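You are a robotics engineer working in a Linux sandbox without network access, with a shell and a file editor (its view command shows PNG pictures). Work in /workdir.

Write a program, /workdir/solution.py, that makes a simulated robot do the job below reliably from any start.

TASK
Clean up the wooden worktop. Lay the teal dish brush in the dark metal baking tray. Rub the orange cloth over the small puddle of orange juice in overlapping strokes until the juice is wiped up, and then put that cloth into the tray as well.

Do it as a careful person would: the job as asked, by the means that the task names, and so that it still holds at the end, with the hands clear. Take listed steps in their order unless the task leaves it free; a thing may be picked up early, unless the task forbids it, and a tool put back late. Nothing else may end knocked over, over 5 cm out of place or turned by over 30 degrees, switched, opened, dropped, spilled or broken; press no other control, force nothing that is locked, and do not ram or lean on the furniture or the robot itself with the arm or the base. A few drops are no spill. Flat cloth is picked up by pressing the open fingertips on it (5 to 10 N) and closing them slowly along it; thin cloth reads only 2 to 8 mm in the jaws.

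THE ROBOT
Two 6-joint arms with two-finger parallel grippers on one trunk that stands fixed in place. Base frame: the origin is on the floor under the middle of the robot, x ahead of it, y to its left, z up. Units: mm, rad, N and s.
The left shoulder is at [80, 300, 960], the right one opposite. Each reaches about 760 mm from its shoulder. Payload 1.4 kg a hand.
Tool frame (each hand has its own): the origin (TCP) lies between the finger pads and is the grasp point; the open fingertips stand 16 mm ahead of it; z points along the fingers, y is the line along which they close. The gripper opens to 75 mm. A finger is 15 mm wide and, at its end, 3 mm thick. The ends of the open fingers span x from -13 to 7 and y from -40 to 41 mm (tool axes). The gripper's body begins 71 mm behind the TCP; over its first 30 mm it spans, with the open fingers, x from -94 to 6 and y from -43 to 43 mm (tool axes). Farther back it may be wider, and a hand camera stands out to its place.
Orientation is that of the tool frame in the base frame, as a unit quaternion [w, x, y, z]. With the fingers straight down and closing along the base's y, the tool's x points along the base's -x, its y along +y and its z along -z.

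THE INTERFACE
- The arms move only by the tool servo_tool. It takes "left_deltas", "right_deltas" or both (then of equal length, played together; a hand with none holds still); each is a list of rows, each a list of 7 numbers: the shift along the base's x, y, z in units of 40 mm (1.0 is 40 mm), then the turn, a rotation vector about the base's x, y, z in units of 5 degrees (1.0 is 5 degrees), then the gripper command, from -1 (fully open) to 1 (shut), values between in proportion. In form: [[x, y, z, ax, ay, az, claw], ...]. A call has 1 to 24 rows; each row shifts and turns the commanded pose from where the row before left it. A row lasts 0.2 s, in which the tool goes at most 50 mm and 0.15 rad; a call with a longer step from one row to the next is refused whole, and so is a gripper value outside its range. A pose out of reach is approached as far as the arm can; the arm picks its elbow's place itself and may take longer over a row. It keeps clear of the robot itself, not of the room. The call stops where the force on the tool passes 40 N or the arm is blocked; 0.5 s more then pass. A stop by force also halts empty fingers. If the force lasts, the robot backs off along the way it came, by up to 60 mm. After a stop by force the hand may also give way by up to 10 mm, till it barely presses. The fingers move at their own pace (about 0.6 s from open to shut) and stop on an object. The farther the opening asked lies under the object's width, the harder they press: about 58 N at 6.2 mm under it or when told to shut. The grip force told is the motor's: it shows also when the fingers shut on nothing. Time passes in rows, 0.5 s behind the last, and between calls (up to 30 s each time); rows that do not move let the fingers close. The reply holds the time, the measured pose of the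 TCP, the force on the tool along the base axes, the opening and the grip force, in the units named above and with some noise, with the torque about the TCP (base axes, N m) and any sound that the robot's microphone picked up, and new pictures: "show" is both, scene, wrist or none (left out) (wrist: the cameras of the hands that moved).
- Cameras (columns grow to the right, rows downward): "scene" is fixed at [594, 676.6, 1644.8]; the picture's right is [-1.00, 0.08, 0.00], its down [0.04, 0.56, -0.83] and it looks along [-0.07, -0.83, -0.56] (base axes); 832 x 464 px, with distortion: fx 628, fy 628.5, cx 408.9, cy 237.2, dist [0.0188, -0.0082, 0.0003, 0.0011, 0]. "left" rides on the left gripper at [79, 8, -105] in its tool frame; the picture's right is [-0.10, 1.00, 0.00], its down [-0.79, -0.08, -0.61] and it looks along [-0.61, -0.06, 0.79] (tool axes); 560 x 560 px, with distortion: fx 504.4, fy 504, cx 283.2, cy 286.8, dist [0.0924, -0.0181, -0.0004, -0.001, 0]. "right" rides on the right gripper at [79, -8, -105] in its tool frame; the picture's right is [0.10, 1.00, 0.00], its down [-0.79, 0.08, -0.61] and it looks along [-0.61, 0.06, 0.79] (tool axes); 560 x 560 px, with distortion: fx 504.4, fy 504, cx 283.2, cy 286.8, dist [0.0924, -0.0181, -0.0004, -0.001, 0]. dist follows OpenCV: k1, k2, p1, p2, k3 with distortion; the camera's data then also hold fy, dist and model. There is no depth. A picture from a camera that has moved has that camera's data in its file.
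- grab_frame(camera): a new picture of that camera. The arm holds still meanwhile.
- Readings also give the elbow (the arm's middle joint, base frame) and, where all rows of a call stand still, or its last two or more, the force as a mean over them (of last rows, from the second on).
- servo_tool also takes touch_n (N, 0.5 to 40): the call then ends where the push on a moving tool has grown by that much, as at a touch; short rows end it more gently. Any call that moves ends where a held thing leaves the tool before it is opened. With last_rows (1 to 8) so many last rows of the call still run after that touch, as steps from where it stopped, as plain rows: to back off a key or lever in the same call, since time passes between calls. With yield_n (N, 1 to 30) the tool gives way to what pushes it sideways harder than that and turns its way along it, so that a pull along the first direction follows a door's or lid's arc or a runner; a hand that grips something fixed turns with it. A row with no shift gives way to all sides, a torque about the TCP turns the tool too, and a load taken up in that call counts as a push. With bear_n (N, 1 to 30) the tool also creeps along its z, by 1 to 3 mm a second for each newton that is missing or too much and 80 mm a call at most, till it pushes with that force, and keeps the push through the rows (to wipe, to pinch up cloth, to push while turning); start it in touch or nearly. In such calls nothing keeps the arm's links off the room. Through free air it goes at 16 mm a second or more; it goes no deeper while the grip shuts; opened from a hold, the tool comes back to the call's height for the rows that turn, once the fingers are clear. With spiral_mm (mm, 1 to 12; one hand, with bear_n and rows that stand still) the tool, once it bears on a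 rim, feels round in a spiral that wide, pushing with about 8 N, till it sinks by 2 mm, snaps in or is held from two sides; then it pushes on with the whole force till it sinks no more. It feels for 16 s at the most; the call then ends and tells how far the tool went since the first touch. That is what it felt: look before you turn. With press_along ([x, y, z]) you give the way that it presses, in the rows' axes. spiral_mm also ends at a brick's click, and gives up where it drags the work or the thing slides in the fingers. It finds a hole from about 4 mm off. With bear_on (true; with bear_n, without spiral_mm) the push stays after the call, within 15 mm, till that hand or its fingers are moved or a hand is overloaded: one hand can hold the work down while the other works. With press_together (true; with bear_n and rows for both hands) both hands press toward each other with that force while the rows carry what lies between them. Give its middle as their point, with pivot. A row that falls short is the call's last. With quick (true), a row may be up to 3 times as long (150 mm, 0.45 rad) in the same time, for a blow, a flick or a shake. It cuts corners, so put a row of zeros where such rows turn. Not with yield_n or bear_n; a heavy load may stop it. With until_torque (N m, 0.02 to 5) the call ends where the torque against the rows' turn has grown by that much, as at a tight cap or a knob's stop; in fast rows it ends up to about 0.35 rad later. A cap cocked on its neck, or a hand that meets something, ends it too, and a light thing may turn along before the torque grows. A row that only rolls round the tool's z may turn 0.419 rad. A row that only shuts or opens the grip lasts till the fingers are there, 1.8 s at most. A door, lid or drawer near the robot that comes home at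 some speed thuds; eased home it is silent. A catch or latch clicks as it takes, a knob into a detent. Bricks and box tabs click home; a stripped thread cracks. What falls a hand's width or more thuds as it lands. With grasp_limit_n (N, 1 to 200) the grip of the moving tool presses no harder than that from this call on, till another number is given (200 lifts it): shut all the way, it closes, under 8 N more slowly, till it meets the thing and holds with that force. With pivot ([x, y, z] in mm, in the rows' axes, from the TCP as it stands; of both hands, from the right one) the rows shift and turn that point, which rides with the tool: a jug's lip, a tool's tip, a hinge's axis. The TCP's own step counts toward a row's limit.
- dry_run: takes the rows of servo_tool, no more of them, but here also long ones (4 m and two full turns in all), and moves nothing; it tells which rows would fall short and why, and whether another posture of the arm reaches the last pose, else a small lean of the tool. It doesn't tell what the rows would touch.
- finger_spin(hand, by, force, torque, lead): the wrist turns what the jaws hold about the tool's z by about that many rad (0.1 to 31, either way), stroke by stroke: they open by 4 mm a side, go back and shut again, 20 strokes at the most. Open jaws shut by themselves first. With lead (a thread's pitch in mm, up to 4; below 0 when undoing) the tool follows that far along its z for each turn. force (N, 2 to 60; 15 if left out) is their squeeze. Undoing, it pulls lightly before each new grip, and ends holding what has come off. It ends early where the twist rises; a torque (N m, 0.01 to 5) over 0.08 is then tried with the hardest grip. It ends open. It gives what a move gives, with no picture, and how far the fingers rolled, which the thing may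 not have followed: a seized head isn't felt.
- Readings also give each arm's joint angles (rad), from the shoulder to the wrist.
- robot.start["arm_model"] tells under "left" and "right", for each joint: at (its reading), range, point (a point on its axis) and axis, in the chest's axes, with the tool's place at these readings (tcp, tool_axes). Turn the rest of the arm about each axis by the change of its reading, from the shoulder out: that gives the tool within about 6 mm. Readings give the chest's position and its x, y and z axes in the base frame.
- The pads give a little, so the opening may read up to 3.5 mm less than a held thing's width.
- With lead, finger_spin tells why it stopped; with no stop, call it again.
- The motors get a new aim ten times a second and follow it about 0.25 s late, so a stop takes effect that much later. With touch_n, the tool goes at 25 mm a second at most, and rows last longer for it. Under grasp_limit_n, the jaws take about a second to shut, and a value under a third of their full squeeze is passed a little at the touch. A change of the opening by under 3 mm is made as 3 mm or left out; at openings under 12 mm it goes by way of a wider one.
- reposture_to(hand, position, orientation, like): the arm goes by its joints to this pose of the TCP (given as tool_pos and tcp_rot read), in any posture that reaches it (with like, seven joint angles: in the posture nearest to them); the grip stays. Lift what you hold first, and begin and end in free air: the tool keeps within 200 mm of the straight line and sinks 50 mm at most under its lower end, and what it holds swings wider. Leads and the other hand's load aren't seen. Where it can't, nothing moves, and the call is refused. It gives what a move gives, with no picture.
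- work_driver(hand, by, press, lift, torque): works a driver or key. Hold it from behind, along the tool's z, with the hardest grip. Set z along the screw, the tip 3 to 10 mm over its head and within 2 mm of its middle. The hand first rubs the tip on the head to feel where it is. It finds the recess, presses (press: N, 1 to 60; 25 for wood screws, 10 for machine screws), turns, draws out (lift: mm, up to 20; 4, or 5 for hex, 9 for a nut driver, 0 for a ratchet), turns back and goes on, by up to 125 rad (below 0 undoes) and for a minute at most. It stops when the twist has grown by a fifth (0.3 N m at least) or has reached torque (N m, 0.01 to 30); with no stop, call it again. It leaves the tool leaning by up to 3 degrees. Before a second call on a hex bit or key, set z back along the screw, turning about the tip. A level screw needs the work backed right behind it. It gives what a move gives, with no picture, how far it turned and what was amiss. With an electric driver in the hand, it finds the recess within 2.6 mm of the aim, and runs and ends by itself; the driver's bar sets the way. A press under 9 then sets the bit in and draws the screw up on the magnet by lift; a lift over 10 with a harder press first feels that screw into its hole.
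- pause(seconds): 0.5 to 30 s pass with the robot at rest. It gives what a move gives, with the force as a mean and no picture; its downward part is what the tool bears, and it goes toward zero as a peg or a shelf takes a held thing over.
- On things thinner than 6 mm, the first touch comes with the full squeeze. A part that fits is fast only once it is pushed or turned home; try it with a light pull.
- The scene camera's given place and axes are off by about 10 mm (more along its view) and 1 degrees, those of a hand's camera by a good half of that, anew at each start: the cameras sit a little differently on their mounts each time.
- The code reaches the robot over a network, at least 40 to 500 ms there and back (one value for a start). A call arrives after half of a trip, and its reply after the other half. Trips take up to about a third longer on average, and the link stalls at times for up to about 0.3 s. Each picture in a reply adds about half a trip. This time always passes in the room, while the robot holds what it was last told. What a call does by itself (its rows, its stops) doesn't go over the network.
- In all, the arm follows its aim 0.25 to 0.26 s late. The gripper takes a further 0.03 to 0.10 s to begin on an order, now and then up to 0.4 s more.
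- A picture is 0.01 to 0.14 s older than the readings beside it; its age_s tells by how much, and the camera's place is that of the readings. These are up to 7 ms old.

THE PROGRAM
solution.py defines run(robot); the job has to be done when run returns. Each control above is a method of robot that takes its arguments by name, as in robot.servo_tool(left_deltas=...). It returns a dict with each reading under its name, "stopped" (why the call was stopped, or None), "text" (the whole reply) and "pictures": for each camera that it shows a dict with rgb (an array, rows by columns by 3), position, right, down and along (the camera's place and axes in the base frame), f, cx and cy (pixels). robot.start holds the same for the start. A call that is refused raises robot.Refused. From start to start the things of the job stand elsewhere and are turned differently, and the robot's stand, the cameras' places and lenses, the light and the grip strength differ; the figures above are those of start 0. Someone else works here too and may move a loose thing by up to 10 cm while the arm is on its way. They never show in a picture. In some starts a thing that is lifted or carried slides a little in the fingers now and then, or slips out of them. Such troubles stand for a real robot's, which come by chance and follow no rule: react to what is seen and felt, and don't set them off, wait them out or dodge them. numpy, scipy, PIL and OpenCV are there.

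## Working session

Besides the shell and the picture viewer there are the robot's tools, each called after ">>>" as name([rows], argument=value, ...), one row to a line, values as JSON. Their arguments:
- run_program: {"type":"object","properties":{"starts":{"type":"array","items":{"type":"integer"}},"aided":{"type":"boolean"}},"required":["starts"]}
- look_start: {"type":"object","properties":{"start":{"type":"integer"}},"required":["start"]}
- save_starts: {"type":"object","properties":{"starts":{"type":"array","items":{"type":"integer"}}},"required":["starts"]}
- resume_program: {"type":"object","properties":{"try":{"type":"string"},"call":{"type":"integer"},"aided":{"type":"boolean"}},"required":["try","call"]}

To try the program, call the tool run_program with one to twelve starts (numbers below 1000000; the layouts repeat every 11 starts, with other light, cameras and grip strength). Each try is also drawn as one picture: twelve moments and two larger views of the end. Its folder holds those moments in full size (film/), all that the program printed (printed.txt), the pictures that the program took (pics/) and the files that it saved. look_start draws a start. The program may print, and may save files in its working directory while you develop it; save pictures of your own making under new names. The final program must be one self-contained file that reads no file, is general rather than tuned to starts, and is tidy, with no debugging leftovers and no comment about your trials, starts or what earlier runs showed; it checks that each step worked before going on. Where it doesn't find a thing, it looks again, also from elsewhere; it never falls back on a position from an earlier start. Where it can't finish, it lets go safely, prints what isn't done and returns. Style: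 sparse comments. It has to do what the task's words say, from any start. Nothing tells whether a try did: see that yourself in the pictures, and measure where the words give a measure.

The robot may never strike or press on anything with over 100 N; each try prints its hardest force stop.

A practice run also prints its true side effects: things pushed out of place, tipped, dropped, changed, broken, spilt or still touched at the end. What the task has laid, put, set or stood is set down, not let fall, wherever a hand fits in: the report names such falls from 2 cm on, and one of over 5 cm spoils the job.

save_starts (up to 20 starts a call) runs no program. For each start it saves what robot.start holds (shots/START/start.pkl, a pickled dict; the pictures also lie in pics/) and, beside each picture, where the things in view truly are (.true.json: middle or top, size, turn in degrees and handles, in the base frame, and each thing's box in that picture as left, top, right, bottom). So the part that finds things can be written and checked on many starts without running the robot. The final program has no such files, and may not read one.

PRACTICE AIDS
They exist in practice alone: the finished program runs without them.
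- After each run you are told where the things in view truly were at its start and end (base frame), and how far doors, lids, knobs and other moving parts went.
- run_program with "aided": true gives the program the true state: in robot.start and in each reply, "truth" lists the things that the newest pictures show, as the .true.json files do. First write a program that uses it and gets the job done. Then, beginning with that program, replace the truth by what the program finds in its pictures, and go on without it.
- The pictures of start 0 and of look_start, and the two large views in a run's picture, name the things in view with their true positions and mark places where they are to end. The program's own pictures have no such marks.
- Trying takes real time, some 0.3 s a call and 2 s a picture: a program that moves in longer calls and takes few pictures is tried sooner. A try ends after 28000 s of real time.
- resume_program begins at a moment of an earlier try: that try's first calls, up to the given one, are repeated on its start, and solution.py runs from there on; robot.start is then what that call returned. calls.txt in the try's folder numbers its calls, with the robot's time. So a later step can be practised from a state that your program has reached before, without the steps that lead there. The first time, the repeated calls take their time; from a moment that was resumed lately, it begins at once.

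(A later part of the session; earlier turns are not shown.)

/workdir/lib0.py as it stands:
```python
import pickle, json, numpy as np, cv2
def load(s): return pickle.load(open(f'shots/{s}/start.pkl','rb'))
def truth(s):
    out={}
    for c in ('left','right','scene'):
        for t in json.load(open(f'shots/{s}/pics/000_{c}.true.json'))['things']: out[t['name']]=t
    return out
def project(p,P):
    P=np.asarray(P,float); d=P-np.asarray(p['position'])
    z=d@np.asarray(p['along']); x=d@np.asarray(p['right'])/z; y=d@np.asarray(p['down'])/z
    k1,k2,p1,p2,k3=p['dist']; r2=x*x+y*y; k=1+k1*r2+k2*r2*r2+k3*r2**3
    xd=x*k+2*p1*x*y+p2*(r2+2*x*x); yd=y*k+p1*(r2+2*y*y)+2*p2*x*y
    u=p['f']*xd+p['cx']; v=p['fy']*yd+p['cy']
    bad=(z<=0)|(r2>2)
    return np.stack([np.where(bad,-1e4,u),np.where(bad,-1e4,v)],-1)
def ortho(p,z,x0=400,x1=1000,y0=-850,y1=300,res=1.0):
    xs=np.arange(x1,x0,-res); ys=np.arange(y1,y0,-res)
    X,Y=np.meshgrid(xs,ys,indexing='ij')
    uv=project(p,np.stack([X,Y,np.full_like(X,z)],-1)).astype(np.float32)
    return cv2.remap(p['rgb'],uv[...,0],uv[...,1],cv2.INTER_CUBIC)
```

View /workdir/pics/o0.png

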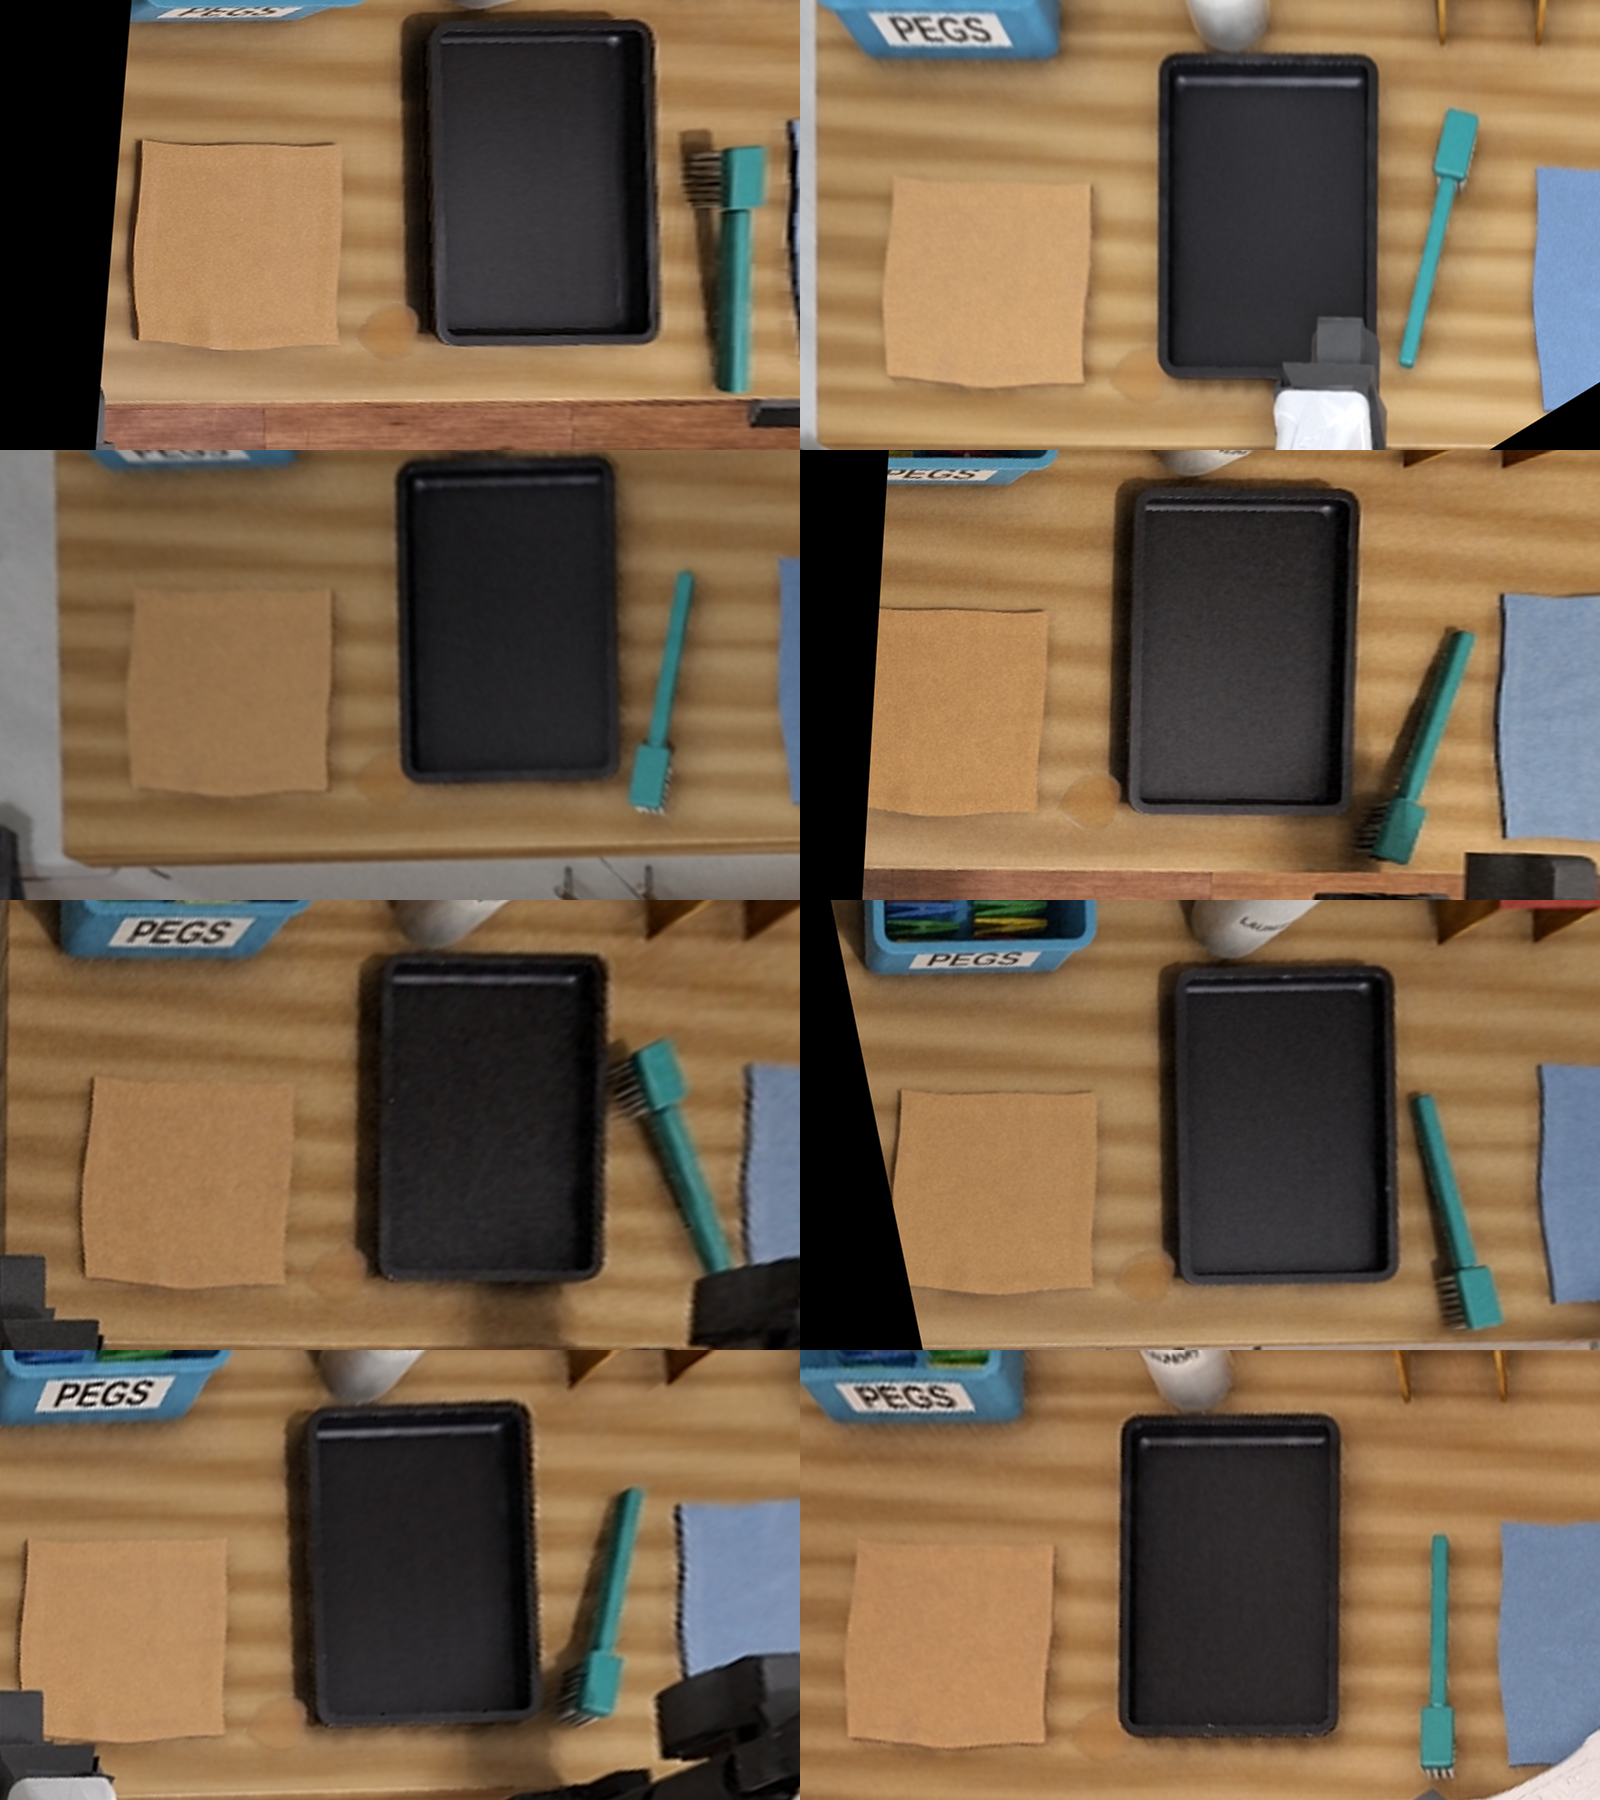

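```bash
cd /workdir; cat > kin.py <<'E'
import numpy as np
from scipy.spatial.transform import Rotation as Rot
from scipy.optimize import least_squares

def rotv(v):
    return Rot.from_rotvec(v).as_matrix()

def quat_matrix(q):
    return Rot.from_quat([q[1], q[2], q[3], q[0]]).as_matrix()

def tool_rot(heading, tilt, roll=0.0):
    """Fingers leaning `tilt` deg from straight down toward the azimuth `heading`."""
    down = np.diag([-1.0, 1.0, -1.0])
    return rotv([0, 0, np.radians(heading)]) @ rotv([0, -np.radians(tilt), 0]) @ down @ rotv([0, 0, np.radians(roll)])

class Chain:
    def __init__(self, start, hand):
        m = start['arm_model'][hand]
        o, A = np.array(start['chest position']), np.array(start['chest axes']).T
        self.live = [i for i, r in enumerate(m['range']) if r[1] > r[0]]
        self.at = np.array(m['at'])[self.live]
        self.lo, self.hi = np.array(m['range'])[self.live].T
        self.point = np.array(m['point'])[self.live] @ A.T + o
        axis = np.array(m['axis'])[self.live] @ A.T
        self.axis = axis / np.linalg.norm(axis, axis=1)[:, None]
        self.tcp = A @ m['tcp'] + o
        self.axes = A @ Rot.from_matrix(np.array(m['tool_axes']).T).as_matrix()

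    def fk(self, q):
        R, t = np.eye(3), np.zeros(3)
        pts, axs = [], []
        for p, a, J in zip(self.point, self.axis, Rot.from_rotvec(self.axis * (q - self.at)[:, None]).as_matrix()):
            pts.append(R @ p + t)
            axs.append(R @ a)
            t = t + R @ (p - J @ p)
            R = R @ J
        return R @ self.tcp + t, R @ self.axes, np.array(pts), np.array(axs)

    def ik(self, pos, R, q=None, margin=0.05):
        q = (self.at if q is None else q).copy()
        lo, hi = self.lo + margin, self.hi - margin
        lo[2] = max(lo[2], 0.3)
        for _ in range(60):
            p, Rq, pts, axs = self.fk(q)
            e = np.r_[pos - p, 200 * Rot.from_matrix(R @ Rq.T).as_rotvec()]
            if np.linalg.norm(e) < 0.3:
                break
            J = np.hstack([np.cross(axs, p - pts), 200 * axs]).T
            dq = np.linalg.solve(J.T @ J + 100 * np.eye(6), J.T @ e)
            q = np.clip(q + dq * min(1, 0.4 / max(np.abs(dq).max(), 1e-9)), lo, hi)
        return q, np.linalg.norm(e)
E
python3 -c "
from kin import *; from lib0 import *
np.set_printoptions(precision=2,suppress=True)
d=load(1); c=Chain(d,'right')
for z in (935,1000,1080,1150):
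  for tilt in (0,10,20,30,40,50):
    ok=[r for r in range(200,760,10) if c.ik(np.array([60+r,-300,z]),tool_rot(0,tilt))[1]<1]
    print(z,tilt,ok[:1],ok[-1:])
print(c.ik(np.array([610,-300,935]),tool_rot(0,35)))
print(c.ik(np.array([450,-300,1140]),tool_rot(0,32,110)))
"
```

```text
935 0 [200] [420]
935 10 [200] [480]
935 20 [200] [530]
935 30 [200] [570]
935 40 [200] [620]
935 50 [200] [660]
1000 0 [200] [330]
1000 10 [200] [420]
1000 20 [200] [490]
1000 30 [200] [540]
1000 40 [200] [590]
1000 50 [200] [630]
1080 0 [] []
1080 10 [] []
1080 20 [200] [390]
1080 30 [200] [480]
1080 40 [200] [530]
1080 50 [200] [590]
1150 0 [] []
1150 10 [] []
1150 20 [] []
1150 30 [260] [330]
1150 40 [200] [460]
1150 50 [200] [520]
(array([-0.  ,  0.73,  1.08,  0.72,  1.57, -0.  ]), np.float64(0.06129472481517869))
(array([-0.14,  0.03,  1.33,  1.24,  1.5 ,  1.8 ]), np.float64(0.04604840474735395))
```

>>> look_start(start=3)

```text
clock: 0.0
left_tool_pos: [306.3, 298.0, 884.5]
left_tcp_rot: [0.003, 0.004, 1.0, -0.004]
left_contact_force: [-0.7, 0.0, -0.6]
left_ft_torque: [-0.01, 0.0, -0.03]
left_width: 75.0
left_grip_force: 0.1
left_joint angles: [0.005, 0.138, 0.0, 2.065, 0.934, 1.564, -0.003]
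left_elbow: [116.1, 300.1, 1221.1]
right_tool_pos: [307.1, -300.1, 884.2]
right_tcp_rot: [0.003, -0.004, 1.0, -0.003]
right_contact_force: [1.2, -0.5, 0.0]
right_ft_torque: [-0.03, -0.02, -0.02]
right_width: 75.0
right_grip_force: 0.0
right_joint angles: [0.003, 0.14, 0.0, 2.065, 0.93, 1.576, -0.005]
right_elbow: [117.0, -299.8, 1221.0]
chest position: [0.1, 0.1, 959.9]
chest axes: [[1.0, 0.0, 0.0], [0.0, 1.0, 0.0], [0.0, 0.0, 1.0]]
pictures: runs/002_start3/pics/000_scene.png, runs/002_start3/pics/000_right.png, runs/002_start3/pics/000_left.png
```

View /workdir/runs/002_start3/pics/000_scene.png

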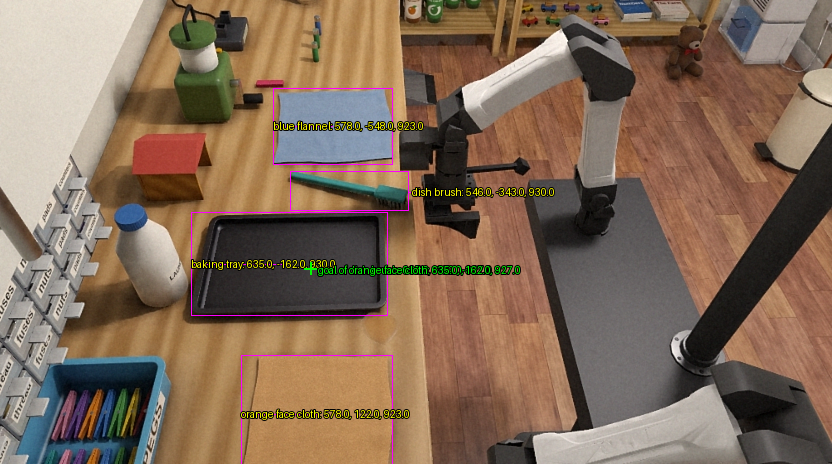

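```bash
cd /workdir; cat > solution.py <<'E'
E
cat kin.py > base.py; cat >> base.py <<'E'

import pickle
LOG=[]
def keep(tag, r):
    LOG.append((tag, r)); pickle.dump(LOG, open('log.pkl','wb'))
    h='right'
    print(tag, r['clock'], r[h+'_tool_pos'], np.round(np.degrees(Rot.from_matrix(quat_matrix(r[h+'_tcp_rot'])@np.diag([-1,1,-1.])).as_rotvec()),1), 'F',r[h+'_contact_force'], 'w',r[h+'_width'], r[h+'_grip_force'], r['stopped'], flush=True)

class Arm:
    def __init__(s, robot, hand):
        s.robot, s.hand, s.r, s.grip = robot, hand, robot.start, -1.0
        s.chain = Chain(robot.start, hand)
    @property
    def pos(s): return np.array(s.r[s.hand+'_tool_pos'])
    @property
    def rot(s): return quat_matrix(s.r[s.hand+'_tcp_rot'])
    def rows(s, rows, **kw):
        kw.setdefault('show','none')
        s.r = s.robot.servo_tool(**{s.hand+'_deltas': [[float(v) for v in r] for r in rows]}, **kw)
        return s.r
    def go(s, pos, R=None, step=35, turn=0.13, **kw):
        d = np.array(pos)-s.pos
        w = np.zeros(3) if R is None else Rot.from_matrix(R@s.rot.T).as_rotvec()
        n = max(1, int(np.ceil(max(np.linalg.norm(d)/step, np.linalg.norm(w)/turn))))
        row = list(d/n/40)+list(np.degrees(w)/n/5)+[s.grip]
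        while n>0:
            s.rows([row]*min(n,24), **kw); n-=24
        return s.r
E
cat base.py > solution.py; cat >> solution.py <<'E'
def run(robot):
    keep('start', robot.start)
    a=Arm(robot,'right')
    T={t['name']:t for t in robot.start['truth']} if isinstance(robot.start['truth'],list) else robot.start['truth']
    print(T)
    tx,ty,_=T['baking tray']['centre']
    p=a.pos
    keep('up',a.go([p[0],p[1],1010],tool_rot(0,10)))
    keep('zero',a.rows([[0,0,0,0,0,0,-1]]*2))
    keep('zero',a.rows([[0,0,0,0,0,0,-1]]*2))
    print(a.r['text'])
    def view(tag,pos,R):
        print('goal',pos,a.chain.ik(np.array(pos,float),R)[1])
        keep(tag,a.go(pos,R,show='both'))
    view('A',[400,ty+130,1000],tool_rot(10,10))
    view('A2',[tx-150,ty+130,990],tool_rot(20,22))
    view('B',[450,ty+50,1120],tool_rot(10,35,100))
    view('B2',[450,ty+200,1110],tool_rot(35,35,100))
    view('C',[450,ty,1120],tool_rot(0,35,0))
    view('D',[450,ty-100,1120],tool_rot(0,35,-100))
    view('E',[420,ty-170,1000],tool_rot(0,10))
    print(a.r['text'])
E
```

```text
(no output)
```

>>> run_program(starts=[3], aided=true)

```text
start 3: the program ran to its end; ended at 25 s after 10 calls; force stops 0; side effects: none; picture: runs/003_start3/film.png
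truly, at the start (base frame, mm): dish brush middle [546.0, -343.0, 930.0], turned 159.0 degrees; baking tray middle [635.0, -162.0, 930.0], turned -180.0 degrees; orange face cloth middle [578.0, 122.0, 923.0], its own corners [[677.0, 18.0, 923.0], [683.0, 216.0, 923.0], [484.0, 222.0, 923.0], [478.0, 25.0, 923.0]], 100% lying open; blue flannel middle [578.0, -548.0, 923.0], its own corners [[709.0, -665.0, 924.0], [697.0, -426.0, 923.0], [455.0, -436.0, 923.0], [467.0, -675.0, 925.0]], 100% lying open; right laundry cupboard door middle [459.0, -449.0, 511.0], turned to 0.0 degrees (shut 0.0, open 100.0)
truly, at the end (base frame, mm): dish brush middle [546.0, -343.0, 930.0], turned 159.0 degrees; baking tray middle [635.0, -162.0, 930.0], turned -180.0 degrees; orange face cloth middle [578.0, 122.0, 923.0], its own corners [[677.0, 18.0, 923.0], [683.0, 216.0, 923.0], [484.0, 222.0, 923.0], [478.0, 25.0, 923.0]], 100% lying open; blue flannel middle [578.0, -548.0, 923.0], its own corners [[709.0, -665.0, 924.0], [697.0, -426.0, 923.0], [455.0, -436.0, 923.0], [467.0, -675.0, 925.0]], 100% lying open
truly, parts that move: right laundry cupboard door turns from 0 (shut) to 100 (open) degrees: 0 at the start, 0 to 0 on the way, 0 at the end; red peg jaw turns from 0 (shut) to 15 (open) degrees: -0 at the start, -0 to -0 on the way, -0 at the end; second yellow peg jaw turns from 0 (shut) to 15 (open) degrees: -0 at the start, -0 to -0 on the way, -0 at the end; second green peg jaw turns from 0 (shut) to 15 (open) degrees: -0 at the start, -0 to -0 on the way, -0 at the end; yellow peg jaw turns from 0 (shut) to 15 (open) degrees: -0 at the start, -0 to -0 on the way, -0 at the end; second blue peg jaw turns from 0 (shut) to 15 (open) degrees: -0 at the start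, -0 to -0 on the way, -0 at the end; green peg jaw turns from 0 (shut) to 15 (open) degrees: -0 at the start, -0 to -0 on the way, -0 at the end
.6]
left_tcp_rot: [0.003, 0.005, 1.0, -0.004]
left_contact_force: [0.6, -0.5, 0.4]
left_mean force: [0.1, -0.04, 0.33]
left_ft_torque: [-0.02, 0.0, 0.02]
left_width: 75.0
left_grip_force: 0.1
left_joint angles: [0.005, 0.138, 0.0, 2.065, 0.934, 1.564, -0.003]
left_elbow: [116.1, 300.1, 1221.1]
right_tool_pos: [306.7, -300.5, 1006.7]
right_tcp_rot: [0.079, -0.003, 0.997, -0.003]
right_contact_force: [-0.3, -0.2, -0.7]
right_mean force: [0.06, 0.36, -1.82]
right_ft_torque: [-0.05, -0.08, -0.01]
right_width: 75.0
right_grip_force: 0.0
right_joint angles: [0.003, -0.072, 0.0, 1.773, 1.281, 1.578, -0.003]
right_elbow: [61.0, -299.8, 1223.1]
right joints allow a turn about the tool's z of: [2.094, -2.094]
chest position: [0.1, 0.1, 959.9]
chest axes: [[1.0, 0.0, 0.0], [0.0, 1.0, 0.0], [0.0, 0.0, 1.0]]
goal [400, -32.0, 1000] 17.55180870459691
A 6.3 [401.0, -31.9, 1006.7] [  2.  -11.4   9.8] F [-9.0, -7.3, -4.4] w 75.0 0.0 None
goal [485.0, -32.0, 990] 0.20524314628229706
A2 7.9 [482.4, -30.6, 988.6] [  3.4 -21.3  19.6] F [-8.9, -5.5, -4.2] w 75.0 0.0 None
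goal [450, -112.0, 1120] 0.2503244437631571
B 11.9 [453.5, -109.8, 1118.1] [ 31.9 -21.9 -86.2] F [3.5, 1.9, 3.7] w 75.0 0.0 None
goal [450, 38.0, 1110] 0.02355441443703435
B2 13.9 [448.8, 32.9, 1114.0] [ 34.3 -15.  -63.8] F [-8.1, -6.3, -7.0] w 75.0 0.1 None
goal [450, -162.0, 1120] 0.24954965317165873
C 16.9 [448.5, -157.4, 1112.6] [ -0.5 -33.7   0.2] F [-1.6, -0.8, -2.5] w 75.0 0.0 None
goal [450, -262.0, 1120] 0.08982482656276265
D 20.6 [451.5, -263.9, 1121.5] [-29.7 -25.8  96.7] F [-1.3, 0.3, -1.7] w 75.0 0.0 None
goal [420, -332.0, 1000] 0.15001298838178317
E 24.4 [420.7, -333.3, 1005.1] [ -0.9 -10.8   0.1] F [-4.7, 0.9, -2.7] w 75.0 0.1 None
clock: 24.4
left_tool_pos: [306.3, 297.9, 884.6]
left_tcp_rot: [0.003, 0.004, 1.0, -0.004]
left_contact_force: [-0.4, 0.3, -0.7]
left_ft_torque: [0.02, -0.01, 0.02]
left_width: 75.0
left_grip_force: 0.1
left_joint angles: [0.005, 0.138, 0.0, 2.065, 0.934, 1.564, -0.003]
left_elbow: [116.1, 300.1, 1221.1]
right_tool_pos: [420.7, -333.3, 1005.1]
right_tcp_rot: [0.094, -0.001, 0.996, -0.008]
right_contact_force: [-4.7, 0.9, -2.7]
right_ft_torque: [-0.02, -0.07, 0.08]
right_width: 75.0
right_grip_force: 0.1
right_joint angles: [-0.082, 0.353, 0.0, 1.292, 1.307, 1.573, -0.084]
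right_elbow: [171.0, -308.9, 1207.9]
right joints allow a turn about the tool's z of: [2.269, -1.92]
chest position: [0.1, 0.1, 959.9]
chest axes: [[1.0, 0.0, 0.0], [0.0, 1.0, 0.0], [0.0, 0.0, 1.0]]
```

```bash
cd /workdir; ls -R runs/003_start3 | head -60; cat runs/003_start3/calls.txt | cut -c1-200; grep -E '^(up|zero|start)' runs/003_start3/printed.txt; python3 -c "
import pickle
from PIL import Image
L=pickle.load(open('runs/003_start3/log.pkl','rb'))
ims=[r['pictures']['right']['rgb'] for t,r in L if r.get('pictures') and 'right' in r['pictures'] and t not in ('start','C')]
W=Image.new('RGB',(560*3,560*2))
for i,im in enumerate(ims): W.paste(Image.fromarray(im),((i%3)*560,(i//3)*560))
W.save('pics/a.png')
print(L[-1][1].keys()); print(L[-1][1]['truth'])
"
```

```text
runs/003_start3:
calls.txt
film
film.png
log.pkl
pics
printed.txt
solution.py

runs/003_start3/film:
00_0s.png
01_6s.png
02_6s.png
03_8s.png
04_12s.png
05_14s.png
06_14s.png
07_17s.png
08_21s.png
09_24s.png
10_24s.png
11_25s.png

runs/003_start3/pics:
000_left.json
000_left.png
000_right.json
000_right.png
000_scene.json
000_scene.png
004_right.json
004_right.png
004_scene.json
004_scene.png
005_right.json
005_right.png
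005_scene.json
005_scene.png
006_right.json
006_right.png
006_scene.json
006_scene.png
007_right.json
007_right.png
007_scene.json
007_scene.png
008_right.json
008_right.png
008_scene.json
008_scene.png
009_right.json
009_right.png
009_scene.json
009_scene.png
010_right.json
010_right.png
010_scene.json
010_scene.png
1 1.5 s servo_tool
2 2.6 s servo_tool
3 3.8 s servo_tool
4 6.3 s servo_tool
5 7.9 s servo_tool
6 11.9 s servo_tool
7 13.9 s servo_tool
8 16.9 s servo_tool
9 20.6 s servo_tool
10 24.4 s servo_tool
start 0.0 [307.1, -300.1, 884.2] [-0.3 -0.3  0.5] F [1.2, -0.5, 0.0] w 75.0 0.0 None
up 1.5 [306.6, -300.7, 1006.5] [-0.3 -9.1  0.2] F [-1.0, 0.9, -2.8] w 75.0 0.1 None
zero 2.6 [306.6, -300.5, 1006.6] [-0.3 -9.1  0.3] F [0.4, 0.3, -1.8] w 75.0 0.0 None
zero 3.8 [306.7, -300.5, 1006.7] [-0.3 -9.1  0.3] F [-0.3, -0.2, -0.7] w 75.0 0.0 None
dict_keys(['stopped', 'text', 'clock', 'left_tool_pos', 'left_tcp_rot', 'left_contact_force', 'left_ft_torque', 'left_width', 'left_grip_force', 'left_joint angles', 'left_elbow', 'right_tool_pos', 'right_tcp_rot', 'right_contact_force', 'right_ft_torque', 'right_width', 'right_grip_force', 'right_joint angles', 'right_elbow', "right joints allow a turn about the tool's z of", 'chest position', 'chest axes', 'truth', 'pictures'])
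[{'name': 'dish brush', 'centre': [546.0, -343.0, 930.0], 'size': [240.0, 32.0, 28.0], 'yaw': 159.0, 'tilt': 4, 'foot_top_z': [908.0, 952.0]}, {'name': 'baking tray', 'centre': [635.0, -162.0, 930.0], 'size': [300.0, 200.0, 20.0], 'yaw': -180.0, 'tilt': 0, 'foot_top_z': [920.0, 940.0]}, {'name': 'orange face cloth', 'centre': [578.0, 122.0, 923.0], 'corners': [[478.0, 25.0, 923.0], [677.0, 18.0, 923.0], [683.0, 216.0, 923.0], [484.0, 222.0, 923.0]], 'top_z': 926.0, 'own_corners': [[677.0, 18.0, 923.0], [683.0, 216.0, 923.0], [484.0, 222.0, 923.0], [478.0, 25.0, 923.0]], 'lies_open': 1.0}, {'name': 'blue flannel', 'centre': [578.0, -548.0, 923.0], 'corners': [[455.0, -436.0, 923.0], [467.0, -675.0, 925.0], [709.0, -665.0, 924.0], [697.0, -426.0, 923.0]], 'top_z': 925.0, 'own_corners': [[709.0, -665.0, 924.0], [697.0, -426.0, 923.0], [455.0, -436.0, 923.0], [467.0, -675.0, 925.0]], 'lies_open': 1.0}]
```

View /workdir/pics/a.png

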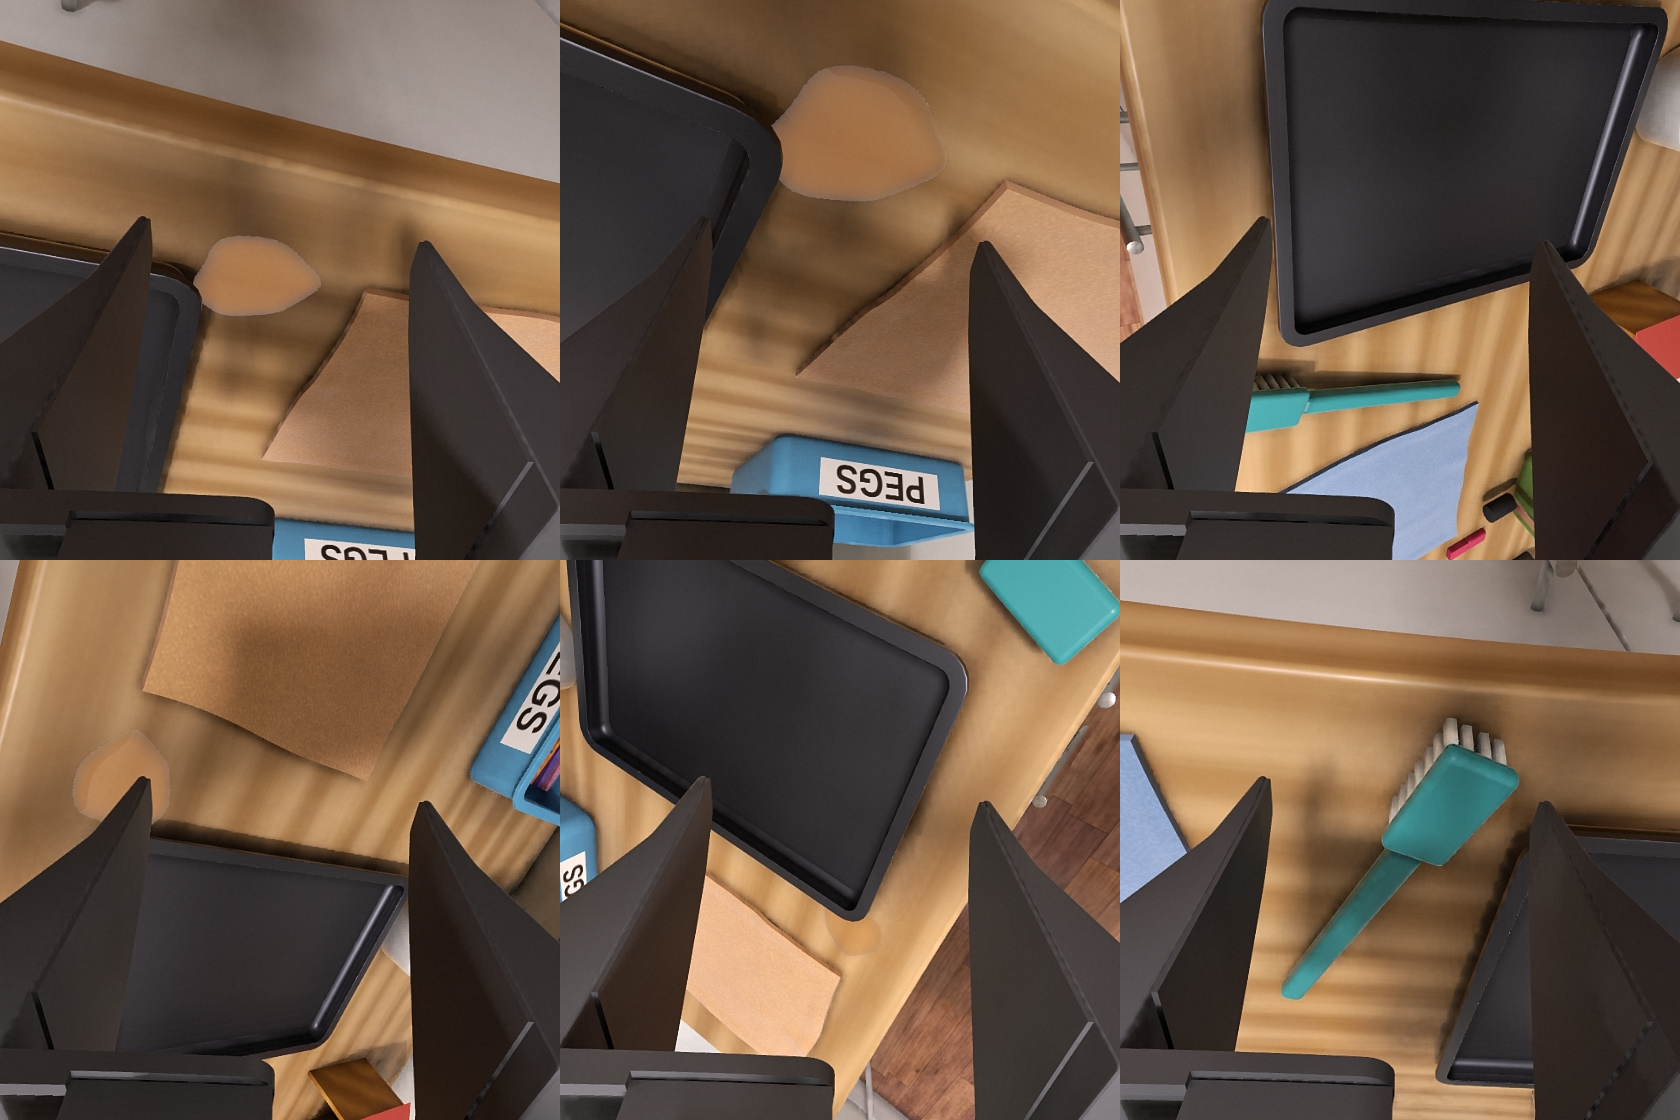

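```bash
cd /workdir; cat >> lib0.py <<'E'
def draw_truth(im,T,x1,y1,res):
    def px(p): return (int(round((y1-p[1])/res*16)),int(round((x1-p[0])/res*16)))
    for t in T:
        if 'corners' in t: P=t['corners']
        elif 'size' in t:
            a=np.radians(t['yaw']); u=np.array([np.cos(a),np.sin(a)]); v=np.array([-u[1],u[0]]); c=np.array(t['centre'][:2])
            P=[c+i*u*t['size'][0]/2+j*v*t['size'][1]/2 for i,j in ((1,1),(1,-1),(-1,-1),(-1,1))]
        else: continue
        cv2.polylines(im,[np.array([px(p) for p in P])],True,(255,0,255),1,cv2.LINE_AA,4)
    return im
def sheet(ims,cols,path):
    from PIL import Image
    h=max(i.shape[0] for i in ims); w=max(i.shape[1] for i in ims)
    W=Image.new('RGB',(w*cols,h*((len(ims)+cols-1)//cols)))
    for i,im in enumerate(ims): W.paste(Image.fromarray(im),((i%cols)*w,(i//cols)*h))
    W.save(path)
E
python3 -c "
from lib0 import *
L=pickle.load(open('runs/003_start3/log.pkl','rb'))
T=list(truth(3).values())
ims=[draw_truth(ortho(r['pictures']['right'],930,380,820,-450,200,1.25),T,820,200,1.25) for t,r in L if r.get('pictures') and 'right' in r['pictures'] and t not in ('start','C')]
sheet(ims,3,'pics/a.png')
"
```

```text
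(no output)
```

View /workdir/pics/a.png

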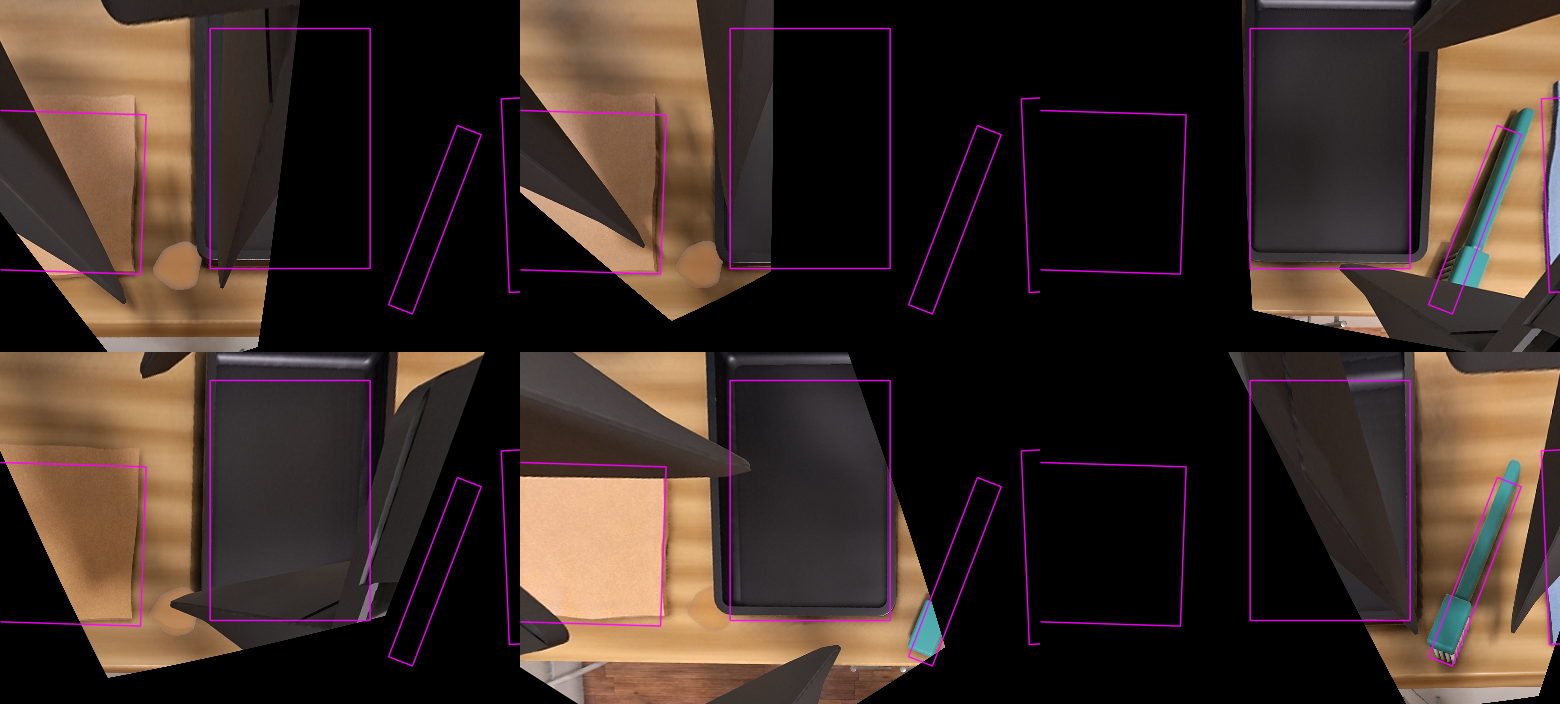

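```bash
cd /workdir; cat base.py > solution.py; cat >> solution.py <<'E'
def run(robot):
    keep('start', robot.start)
    a=Arm(robot,'right')
    T={t['name']:t for t in robot.start['truth']}
    tx,ty,_=T['baking tray']['centre']
    cx,cy,_=T['orange face cloth']['centre']
    sh=np.array([60,-300.])
    def head(p): return np.degrees(np.arctan2(p[1]-sh[1],p[0]-sh[0]))
    p=a.pos
    keep('up',a.go([p[0],p[1],1010],tool_rot(0,10)))
    P=np.array([cx-50,cy-50,935.])
    R=tool_rot(head(P),40)
    print(a.chain.ik(P,R))
    keep('above',a.go(P-60*R[:,2]+[0,0,15],R,show='both'))
    keep('near',a.go(P+[0,0,20],R,show='both'))
    keep('touch',a.go(P-[0,0,15],R,step=4,touch_n=5,show='both'))
    keep('bear',a.rows([[0,0,0,0,0,0,-1]]*4,bear_n=7,press_along=[0,0,-1]))
    keep('close',a.rows([[0,0,0,0,0,0,g] for g in np.linspace(-0.85,1,12)]+[[0,0,0,0,0,0,1]]*3,bear_n=7,press_along=[0,0,-1],show='both'))
    print(a.r['text'])
    a.grip=1
    keep('lift',a.go(a.pos-30*R[:,2]+[0,0,15],R,step=15,show='both'))
    print([t for t in a.r['truth'] if 'orange' in t['name']])
    Q=np.array([tx-145,ty+130+20,935.])
    R2=tool_rot(head(Q),25)
    keep('over',a.go(Q+[0,0,25],R2,step=20,show='both'))
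    keep('touch',a.go(Q-[0,0,15],R2,step=4,touch_n=5,show='both'))
    keep('bear',a.rows([[0,0,0,0,0,0,1]]*4,bear_n=7,press_along=[0,0,-1]))
    keep('s1',a.rows([[0.25,0,0,0,0,0,1]]*4+[[-0.25,0,0,0,0,0,1]]*8,bear_n=7,press_along=[0,0,-1],show='both'))
    print(a.r['text'])
    keep('lift',a.go(a.pos+[0,0,25],R2,step=15))
    keep('away',a.go([Q[0]+20,Q[1]+110,975],tool_rot(35,40),step=20,show='both'))
    print([t for t in a.r['truth'] if 'orange' in t['name']])
E
cat > v.py <<'E'
import sys,glob
from lib0 import *
run=sorted(glob.glob('runs/%03d_*'%int(sys.argv[1])))[0]; cam=sys.argv[2]; cols=int(sys.argv[3]); sc=float(sys.argv[4])
L=pickle.load(open(run+'/log.pkl','rb'))
ims=[]
for k,(t,r) in enumerate(L):
    if r.get('pictures') and cam in r['pictures'] and t!='start':
        im=r['pictures'][cam]['rgb']
        if len(sys.argv)>5:
            l,tp,rr,b=map(int,sys.argv[5].split(',')); im=im[tp:b,l:rr]
        im=cv2.resize(np.ascontiguousarray(im),None,fx=sc,fy=sc,interpolation=cv2.INTER_AREA if sc<1 else cv2.INTER_CUBIC)
        cv2.putText(im,f'{k}:{t}',(4,16),0,0.55,(255,255,0),1,cv2.LINE_AA); ims.append(im)
sheet(ims,cols,'pics/a.png' if cam!='scene' else 'pics/b.png')
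E
```

```text
(no output)
```

>>> run_program(starts=[3], aided=true)

```text
start 3: the program ran to its end; ended at 34 s after 13 calls; force stops 0; side effects: bib is still touched; picture: runs/004_start3/film.png
truly, at the start (base frame, mm): dish brush middle [546.0, -343.0, 930.0], turned 159.0 degrees; baking tray middle [635.0, -162.0, 930.0], turned -180.0 degrees; orange face cloth middle [578.0, 122.0, 923.0], its own corners [[677.0, 18.0, 923.0], [683.0, 216.0, 923.0], [484.0, 222.0, 923.0], [478.0, 25.0, 923.0]], 100% lying open; blue flannel middle [578.0, -548.0, 923.0], its own corners [[709.0, -665.0, 924.0], [697.0, -426.0, 923.0], [455.0, -436.0, 923.0], [467.0, -675.0, 925.0]], 100% lying open; right laundry cupboard door middle [459.0, -449.0, 511.0], turned to 0.0 degrees (shut 0.0, open 100.0)
truly, at the end (base frame, mm): dish brush middle [546.0, -343.0, 930.0], turned 159.0 degrees; baking tray middle [635.0, -162.0, 930.0], turned -180.0 degrees; orange face cloth middle [530.0, 96.0, 929.0], its own corners [[549.0, -15.0, 923.0], [640.0, 147.0, 923.0], [445.0, 183.0, 923.0], [468.0, 31.0, 929.0]], 68% lying open; red peg jaw middle [821.0, 105.0, 929.0], turned to -0.0 degrees (shut 0.0, open 15.0); red clothes peg middle [829.0, 106.0, 929.0], turned -93.0 degrees; yellow peg jaw middle [821.0, 193.0, 929.0], turned to -0.0 degrees (shut 0.0, open 15.0); second yellow peg jaw middle [840.0, 105.0, 929.0], turned to -0.0 degrees (shut 0.0, open 15.0); yellow clothes peg middle [828.0, 194.0, 929.0], turned -88.0 degrees; yellow clothes peg middle [847.0, 106.0, 929.0], turned -89.0 degrees; green peg jaw middle [840.0, 193.0, 929.0], turned to -0.0 degrees (shut 0.0, open 15.0); second green peg jaw middle [858.0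, 105.0, 929.0], turned to -0.0 degrees (shut 0.0, open 15.0); green clothes peg middle [847.0, 194.0, 929.0], turned -90.0 degrees; green clothes peg middle [866.0, 106.0, 929.0], turned -88.0 degrees; blue peg jaw middle [858.0, 193.0, 929.0], turned to -0.0 degrees (shut 0.0, open 15.0); second blue peg jaw middle [877.0, 105.0, 929.0], turned to -0.0 degrees (shut 0.0, open 15.0); blue clothes peg middle [866.0, 194.0, 929.0], turned -89.0 degrees
truly, parts that move: right laundry cupboard door turns from 0 (shut) to 100 (open) degrees: 0 at the start, 0 to 0 on the way, 0 at the end; red peg jaw turns from 0 (shut) to 15 (open) degrees: -0 at the start, -0 to -0 on the way, -0 at the end; second yellow peg jaw turns from 0 (shut) to 15 (open) degrees: -0 at the start, -0 to -0 on the way, -0 at the end; yellow peg jaw turns from 0 (shut) to 15 (open) degrees: -0 at the start, -0 to -0 on the way, -0 at the end; second green peg jaw turns from 0 (shut) to 15 (open) degrees: -0 at the start, -0 to -0 on the way, -0 at the end; green peg jaw turns from 0 (shut) to 15 (open) degrees: -0 at the start, -0 to -0 on the way, -0 at the end; second blue peg jaw turns from 0 (shut) to 15 (open) degrees: -0 at the start, -0 to -0 on the way, -0 at the end; blue peg jaw turns from 0 (shut) to 15 (open) degrees: -0 at the start, -0 to -0 on the way, -0 at the end
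torque: [-0.04, 0.07, -0.01]
right_width: 6.5
right_grip_force: 15.2
right_joint angles: [0.674, 0.853, 0.0, 0.935, 0.506, 1.569, -0.007]
right_elbow: [230.8, -163.1, 1134.0]
right joints allow a turn about the tool's z of: [2.094, -2.094]
chest position: [-0.1, 0.0, 959.9]
chest axes: [[1.0, 0.0, 0.0002], [0.0, 1.0, 0.0001], [-0.0002, -0.0001, 1.0]]
lift 21.7 [524.7, 70.5, 954.4] [ 12.6 -35.2  37.5] F [-7.6, -5.4, 0.1] w 6.5 14.8 None
[{'name': 'orange face cloth', 'centre': [566.0, 108.0, 926.0], 'corners': [[474.0, 18.0, 933.0], [635.0, 7.0, 923.0], [670.0, 201.0, 923.0], [474.0, 184.0, 923.0]], 'top_z': 945.0, 'own_corners': [[635.0, 7.0, 923.0], [670.0, 201.0, 923.0], [474.0, 184.0, 923.0], [474.0, 18.0, 933.0]], 'lies_open': 0.83}]
over 23.9 [486.3, -8.9, 946.2] [  7.6 -22.2  33.5] F [-5.4, -4.4, -1.5] w 6.4 14.9 None
touch 25.4 [487.0, -7.3, 950.7] [  8.1 -23.3  33.5] F [-4.8, -4.4, -2.2] w 6.4 14.7 stopped in row 3 (right hand): the force on the tool changed by as much as was asked; the commanded pose now lies on the row's line, as far along as the tool got
bear 27.2 [487.4, -7.1, 946.1] [  8.2 -23.7  33.5] F [8.0, 5.3, 7.3] w 6.4 15.1 None
s1 30.4 [479.4, 1.8, 945.9] [  9.4 -31.9  32.8] F [5.5, 0.9, 6.9] w 6.4 14.5 None
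clock: 30.4
left_tool_pos: [306.3, 297.8, 884.6]
left_tcp_rot: [0.003, 0.005, 1.0, -0.004]
left_contact_force: [0.2, 0.0, 0.1]
left_ft_torque: [-0.02, 0.03, 0.02]
left_width: 75.0
left_grip_force: 0.0
left_joint angles: [0.005, 0.138, 0.0, 2.065, 0.934, 1.564, -0.003]
left_elbow: [116.1, 300.1, 1221.1]
right_tool_pos: [479.4, 1.8, 945.9]
right_tcp_rot: [0.271, -0.278, 0.918, 0.08]
right_contact_force: [5.5, 0.9, 6.9]
right_ft_torque: [-0.01, 0.03, 0.1]
right_width: 6.4
right_grip_force: 14.5
right_joint angles: [0.63, 0.613, 0.0, 1.216, 0.742, 1.597, 0.033]
right_elbow: [198.9, -199.0, 1176.2]
right joints allow a turn about the tool's z of: [2.094, -2.094]
chest position: [0.1, 0.1, 959.9]
chest axes: [[1.0, 0.0, 0.0], [0.0, 1.0, 0.0], [0.0, 0.0, 1.0]]
lift 31.8 [456.4, -7.7, 946.0] [  6.1 -18.   33.8] F [-7.7, -7.5, -2.6] w 6.4 14.8 None
away 33.9 [500.9, 94.8, 964.0] [ 11.7 -35.   34. ] F [-2.5, -3.8, -0.6] w 6.4 15.1 None
[{'name': 'orange face cloth', 'centre': [530.0, 96.0, 929.0], 'corners': [[468.0, 31.0, 930.0], [549.0, -16.0, 923.0], [640.0, 147.0, 923.0], [445.0, 183.0, 923.0]], 'top_z': 952.0, 'own_corners': [[549.0, -16.0, 923.0], [640.0, 147.0, 923.0], [445.0, 183.0, 923.0], [468.0, 31.0, 930.0]], 'lies_open': 0.69}]
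```

```bash
cd /workdir; grep -E "^(up|above|near|touch|bear|close|lift|over|s1|away) " runs/004_start3/printed.txt | cut -c1-170; python3 v.py 4 right 4 0.7; python3 v.py 4 scene 4 1 180,100,580,464
```

```text
up 1.5 [306.8, -300.8, 1006.6] [-0.2 -9.2  0.2] F [2.2, 1.0, -1.1] w 75.0 0.1 None
above 4.6 [498.4, 46.1, 1002.9] [ 13.9 -39.6  36. ] F [-8.9, -7.6, -4.8] w 75.0 0.1 None
near 6.0 [529.3, 72.4, 957.1] [ 13.6 -39.   37. ] F [-12.3, -10.2, -3.4] w 75.0 0.0 None
touch 7.4 [528.5, 72.4, 961.3] [ 13.6 -39.   37.1] F [-10.3, -8.6, -4.7] w 75.0 0.1 stopped in row 2 (right hand): the force on the tool changed by as much as was asked; 
bear 9.2 [529.5, 73.5, 950.4] [ 13.5 -38.6  37.3] F [4.5, 2.7, 3.0] w 75.0 0.2 None
close 20.1 [546.3, 87.9, 947.1] [ 16.2 -46.7  36.6] F [2.2, 1.6, 8.9] w 6.5 15.2 None
lift 21.7 [524.7, 70.5, 954.4] [ 12.6 -35.2  37.5] F [-7.6, -5.4, 0.1] w 6.5 14.8 None
over 23.9 [486.3, -8.9, 946.2] [  7.6 -22.2  33.5] F [-5.4, -4.4, -1.5] w 6.4 14.9 None
touch 25.4 [487.0, -7.3, 950.7] [  8.1 -23.3  33.5] F [-4.8, -4.4, -2.2] w 6.4 14.7 stopped in row 3 (right hand): the force on the tool changed by as much as was asked; 
bear 27.2 [487.4, -7.1, 946.1] [  8.2 -23.7  33.5] F [8.0, 5.3, 7.3] w 6.4 15.1 None
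s1 30.4 [479.4, 1.8, 945.9] [  9.4 -31.9  32.8] F [5.5, 0.9, 6.9] w 6.4 14.5 None
lift 31.8 [456.4, -7.7, 946.0] [  6.1 -18.   33.8] F [-7.7, -7.5, -2.6] w 6.4 14.8 None
away 33.9 [500.9, 94.8, 964.0] [ 11.7 -35.   34. ] F [-2.5, -3.8, -0.6] w 6.4 15.1 None
```

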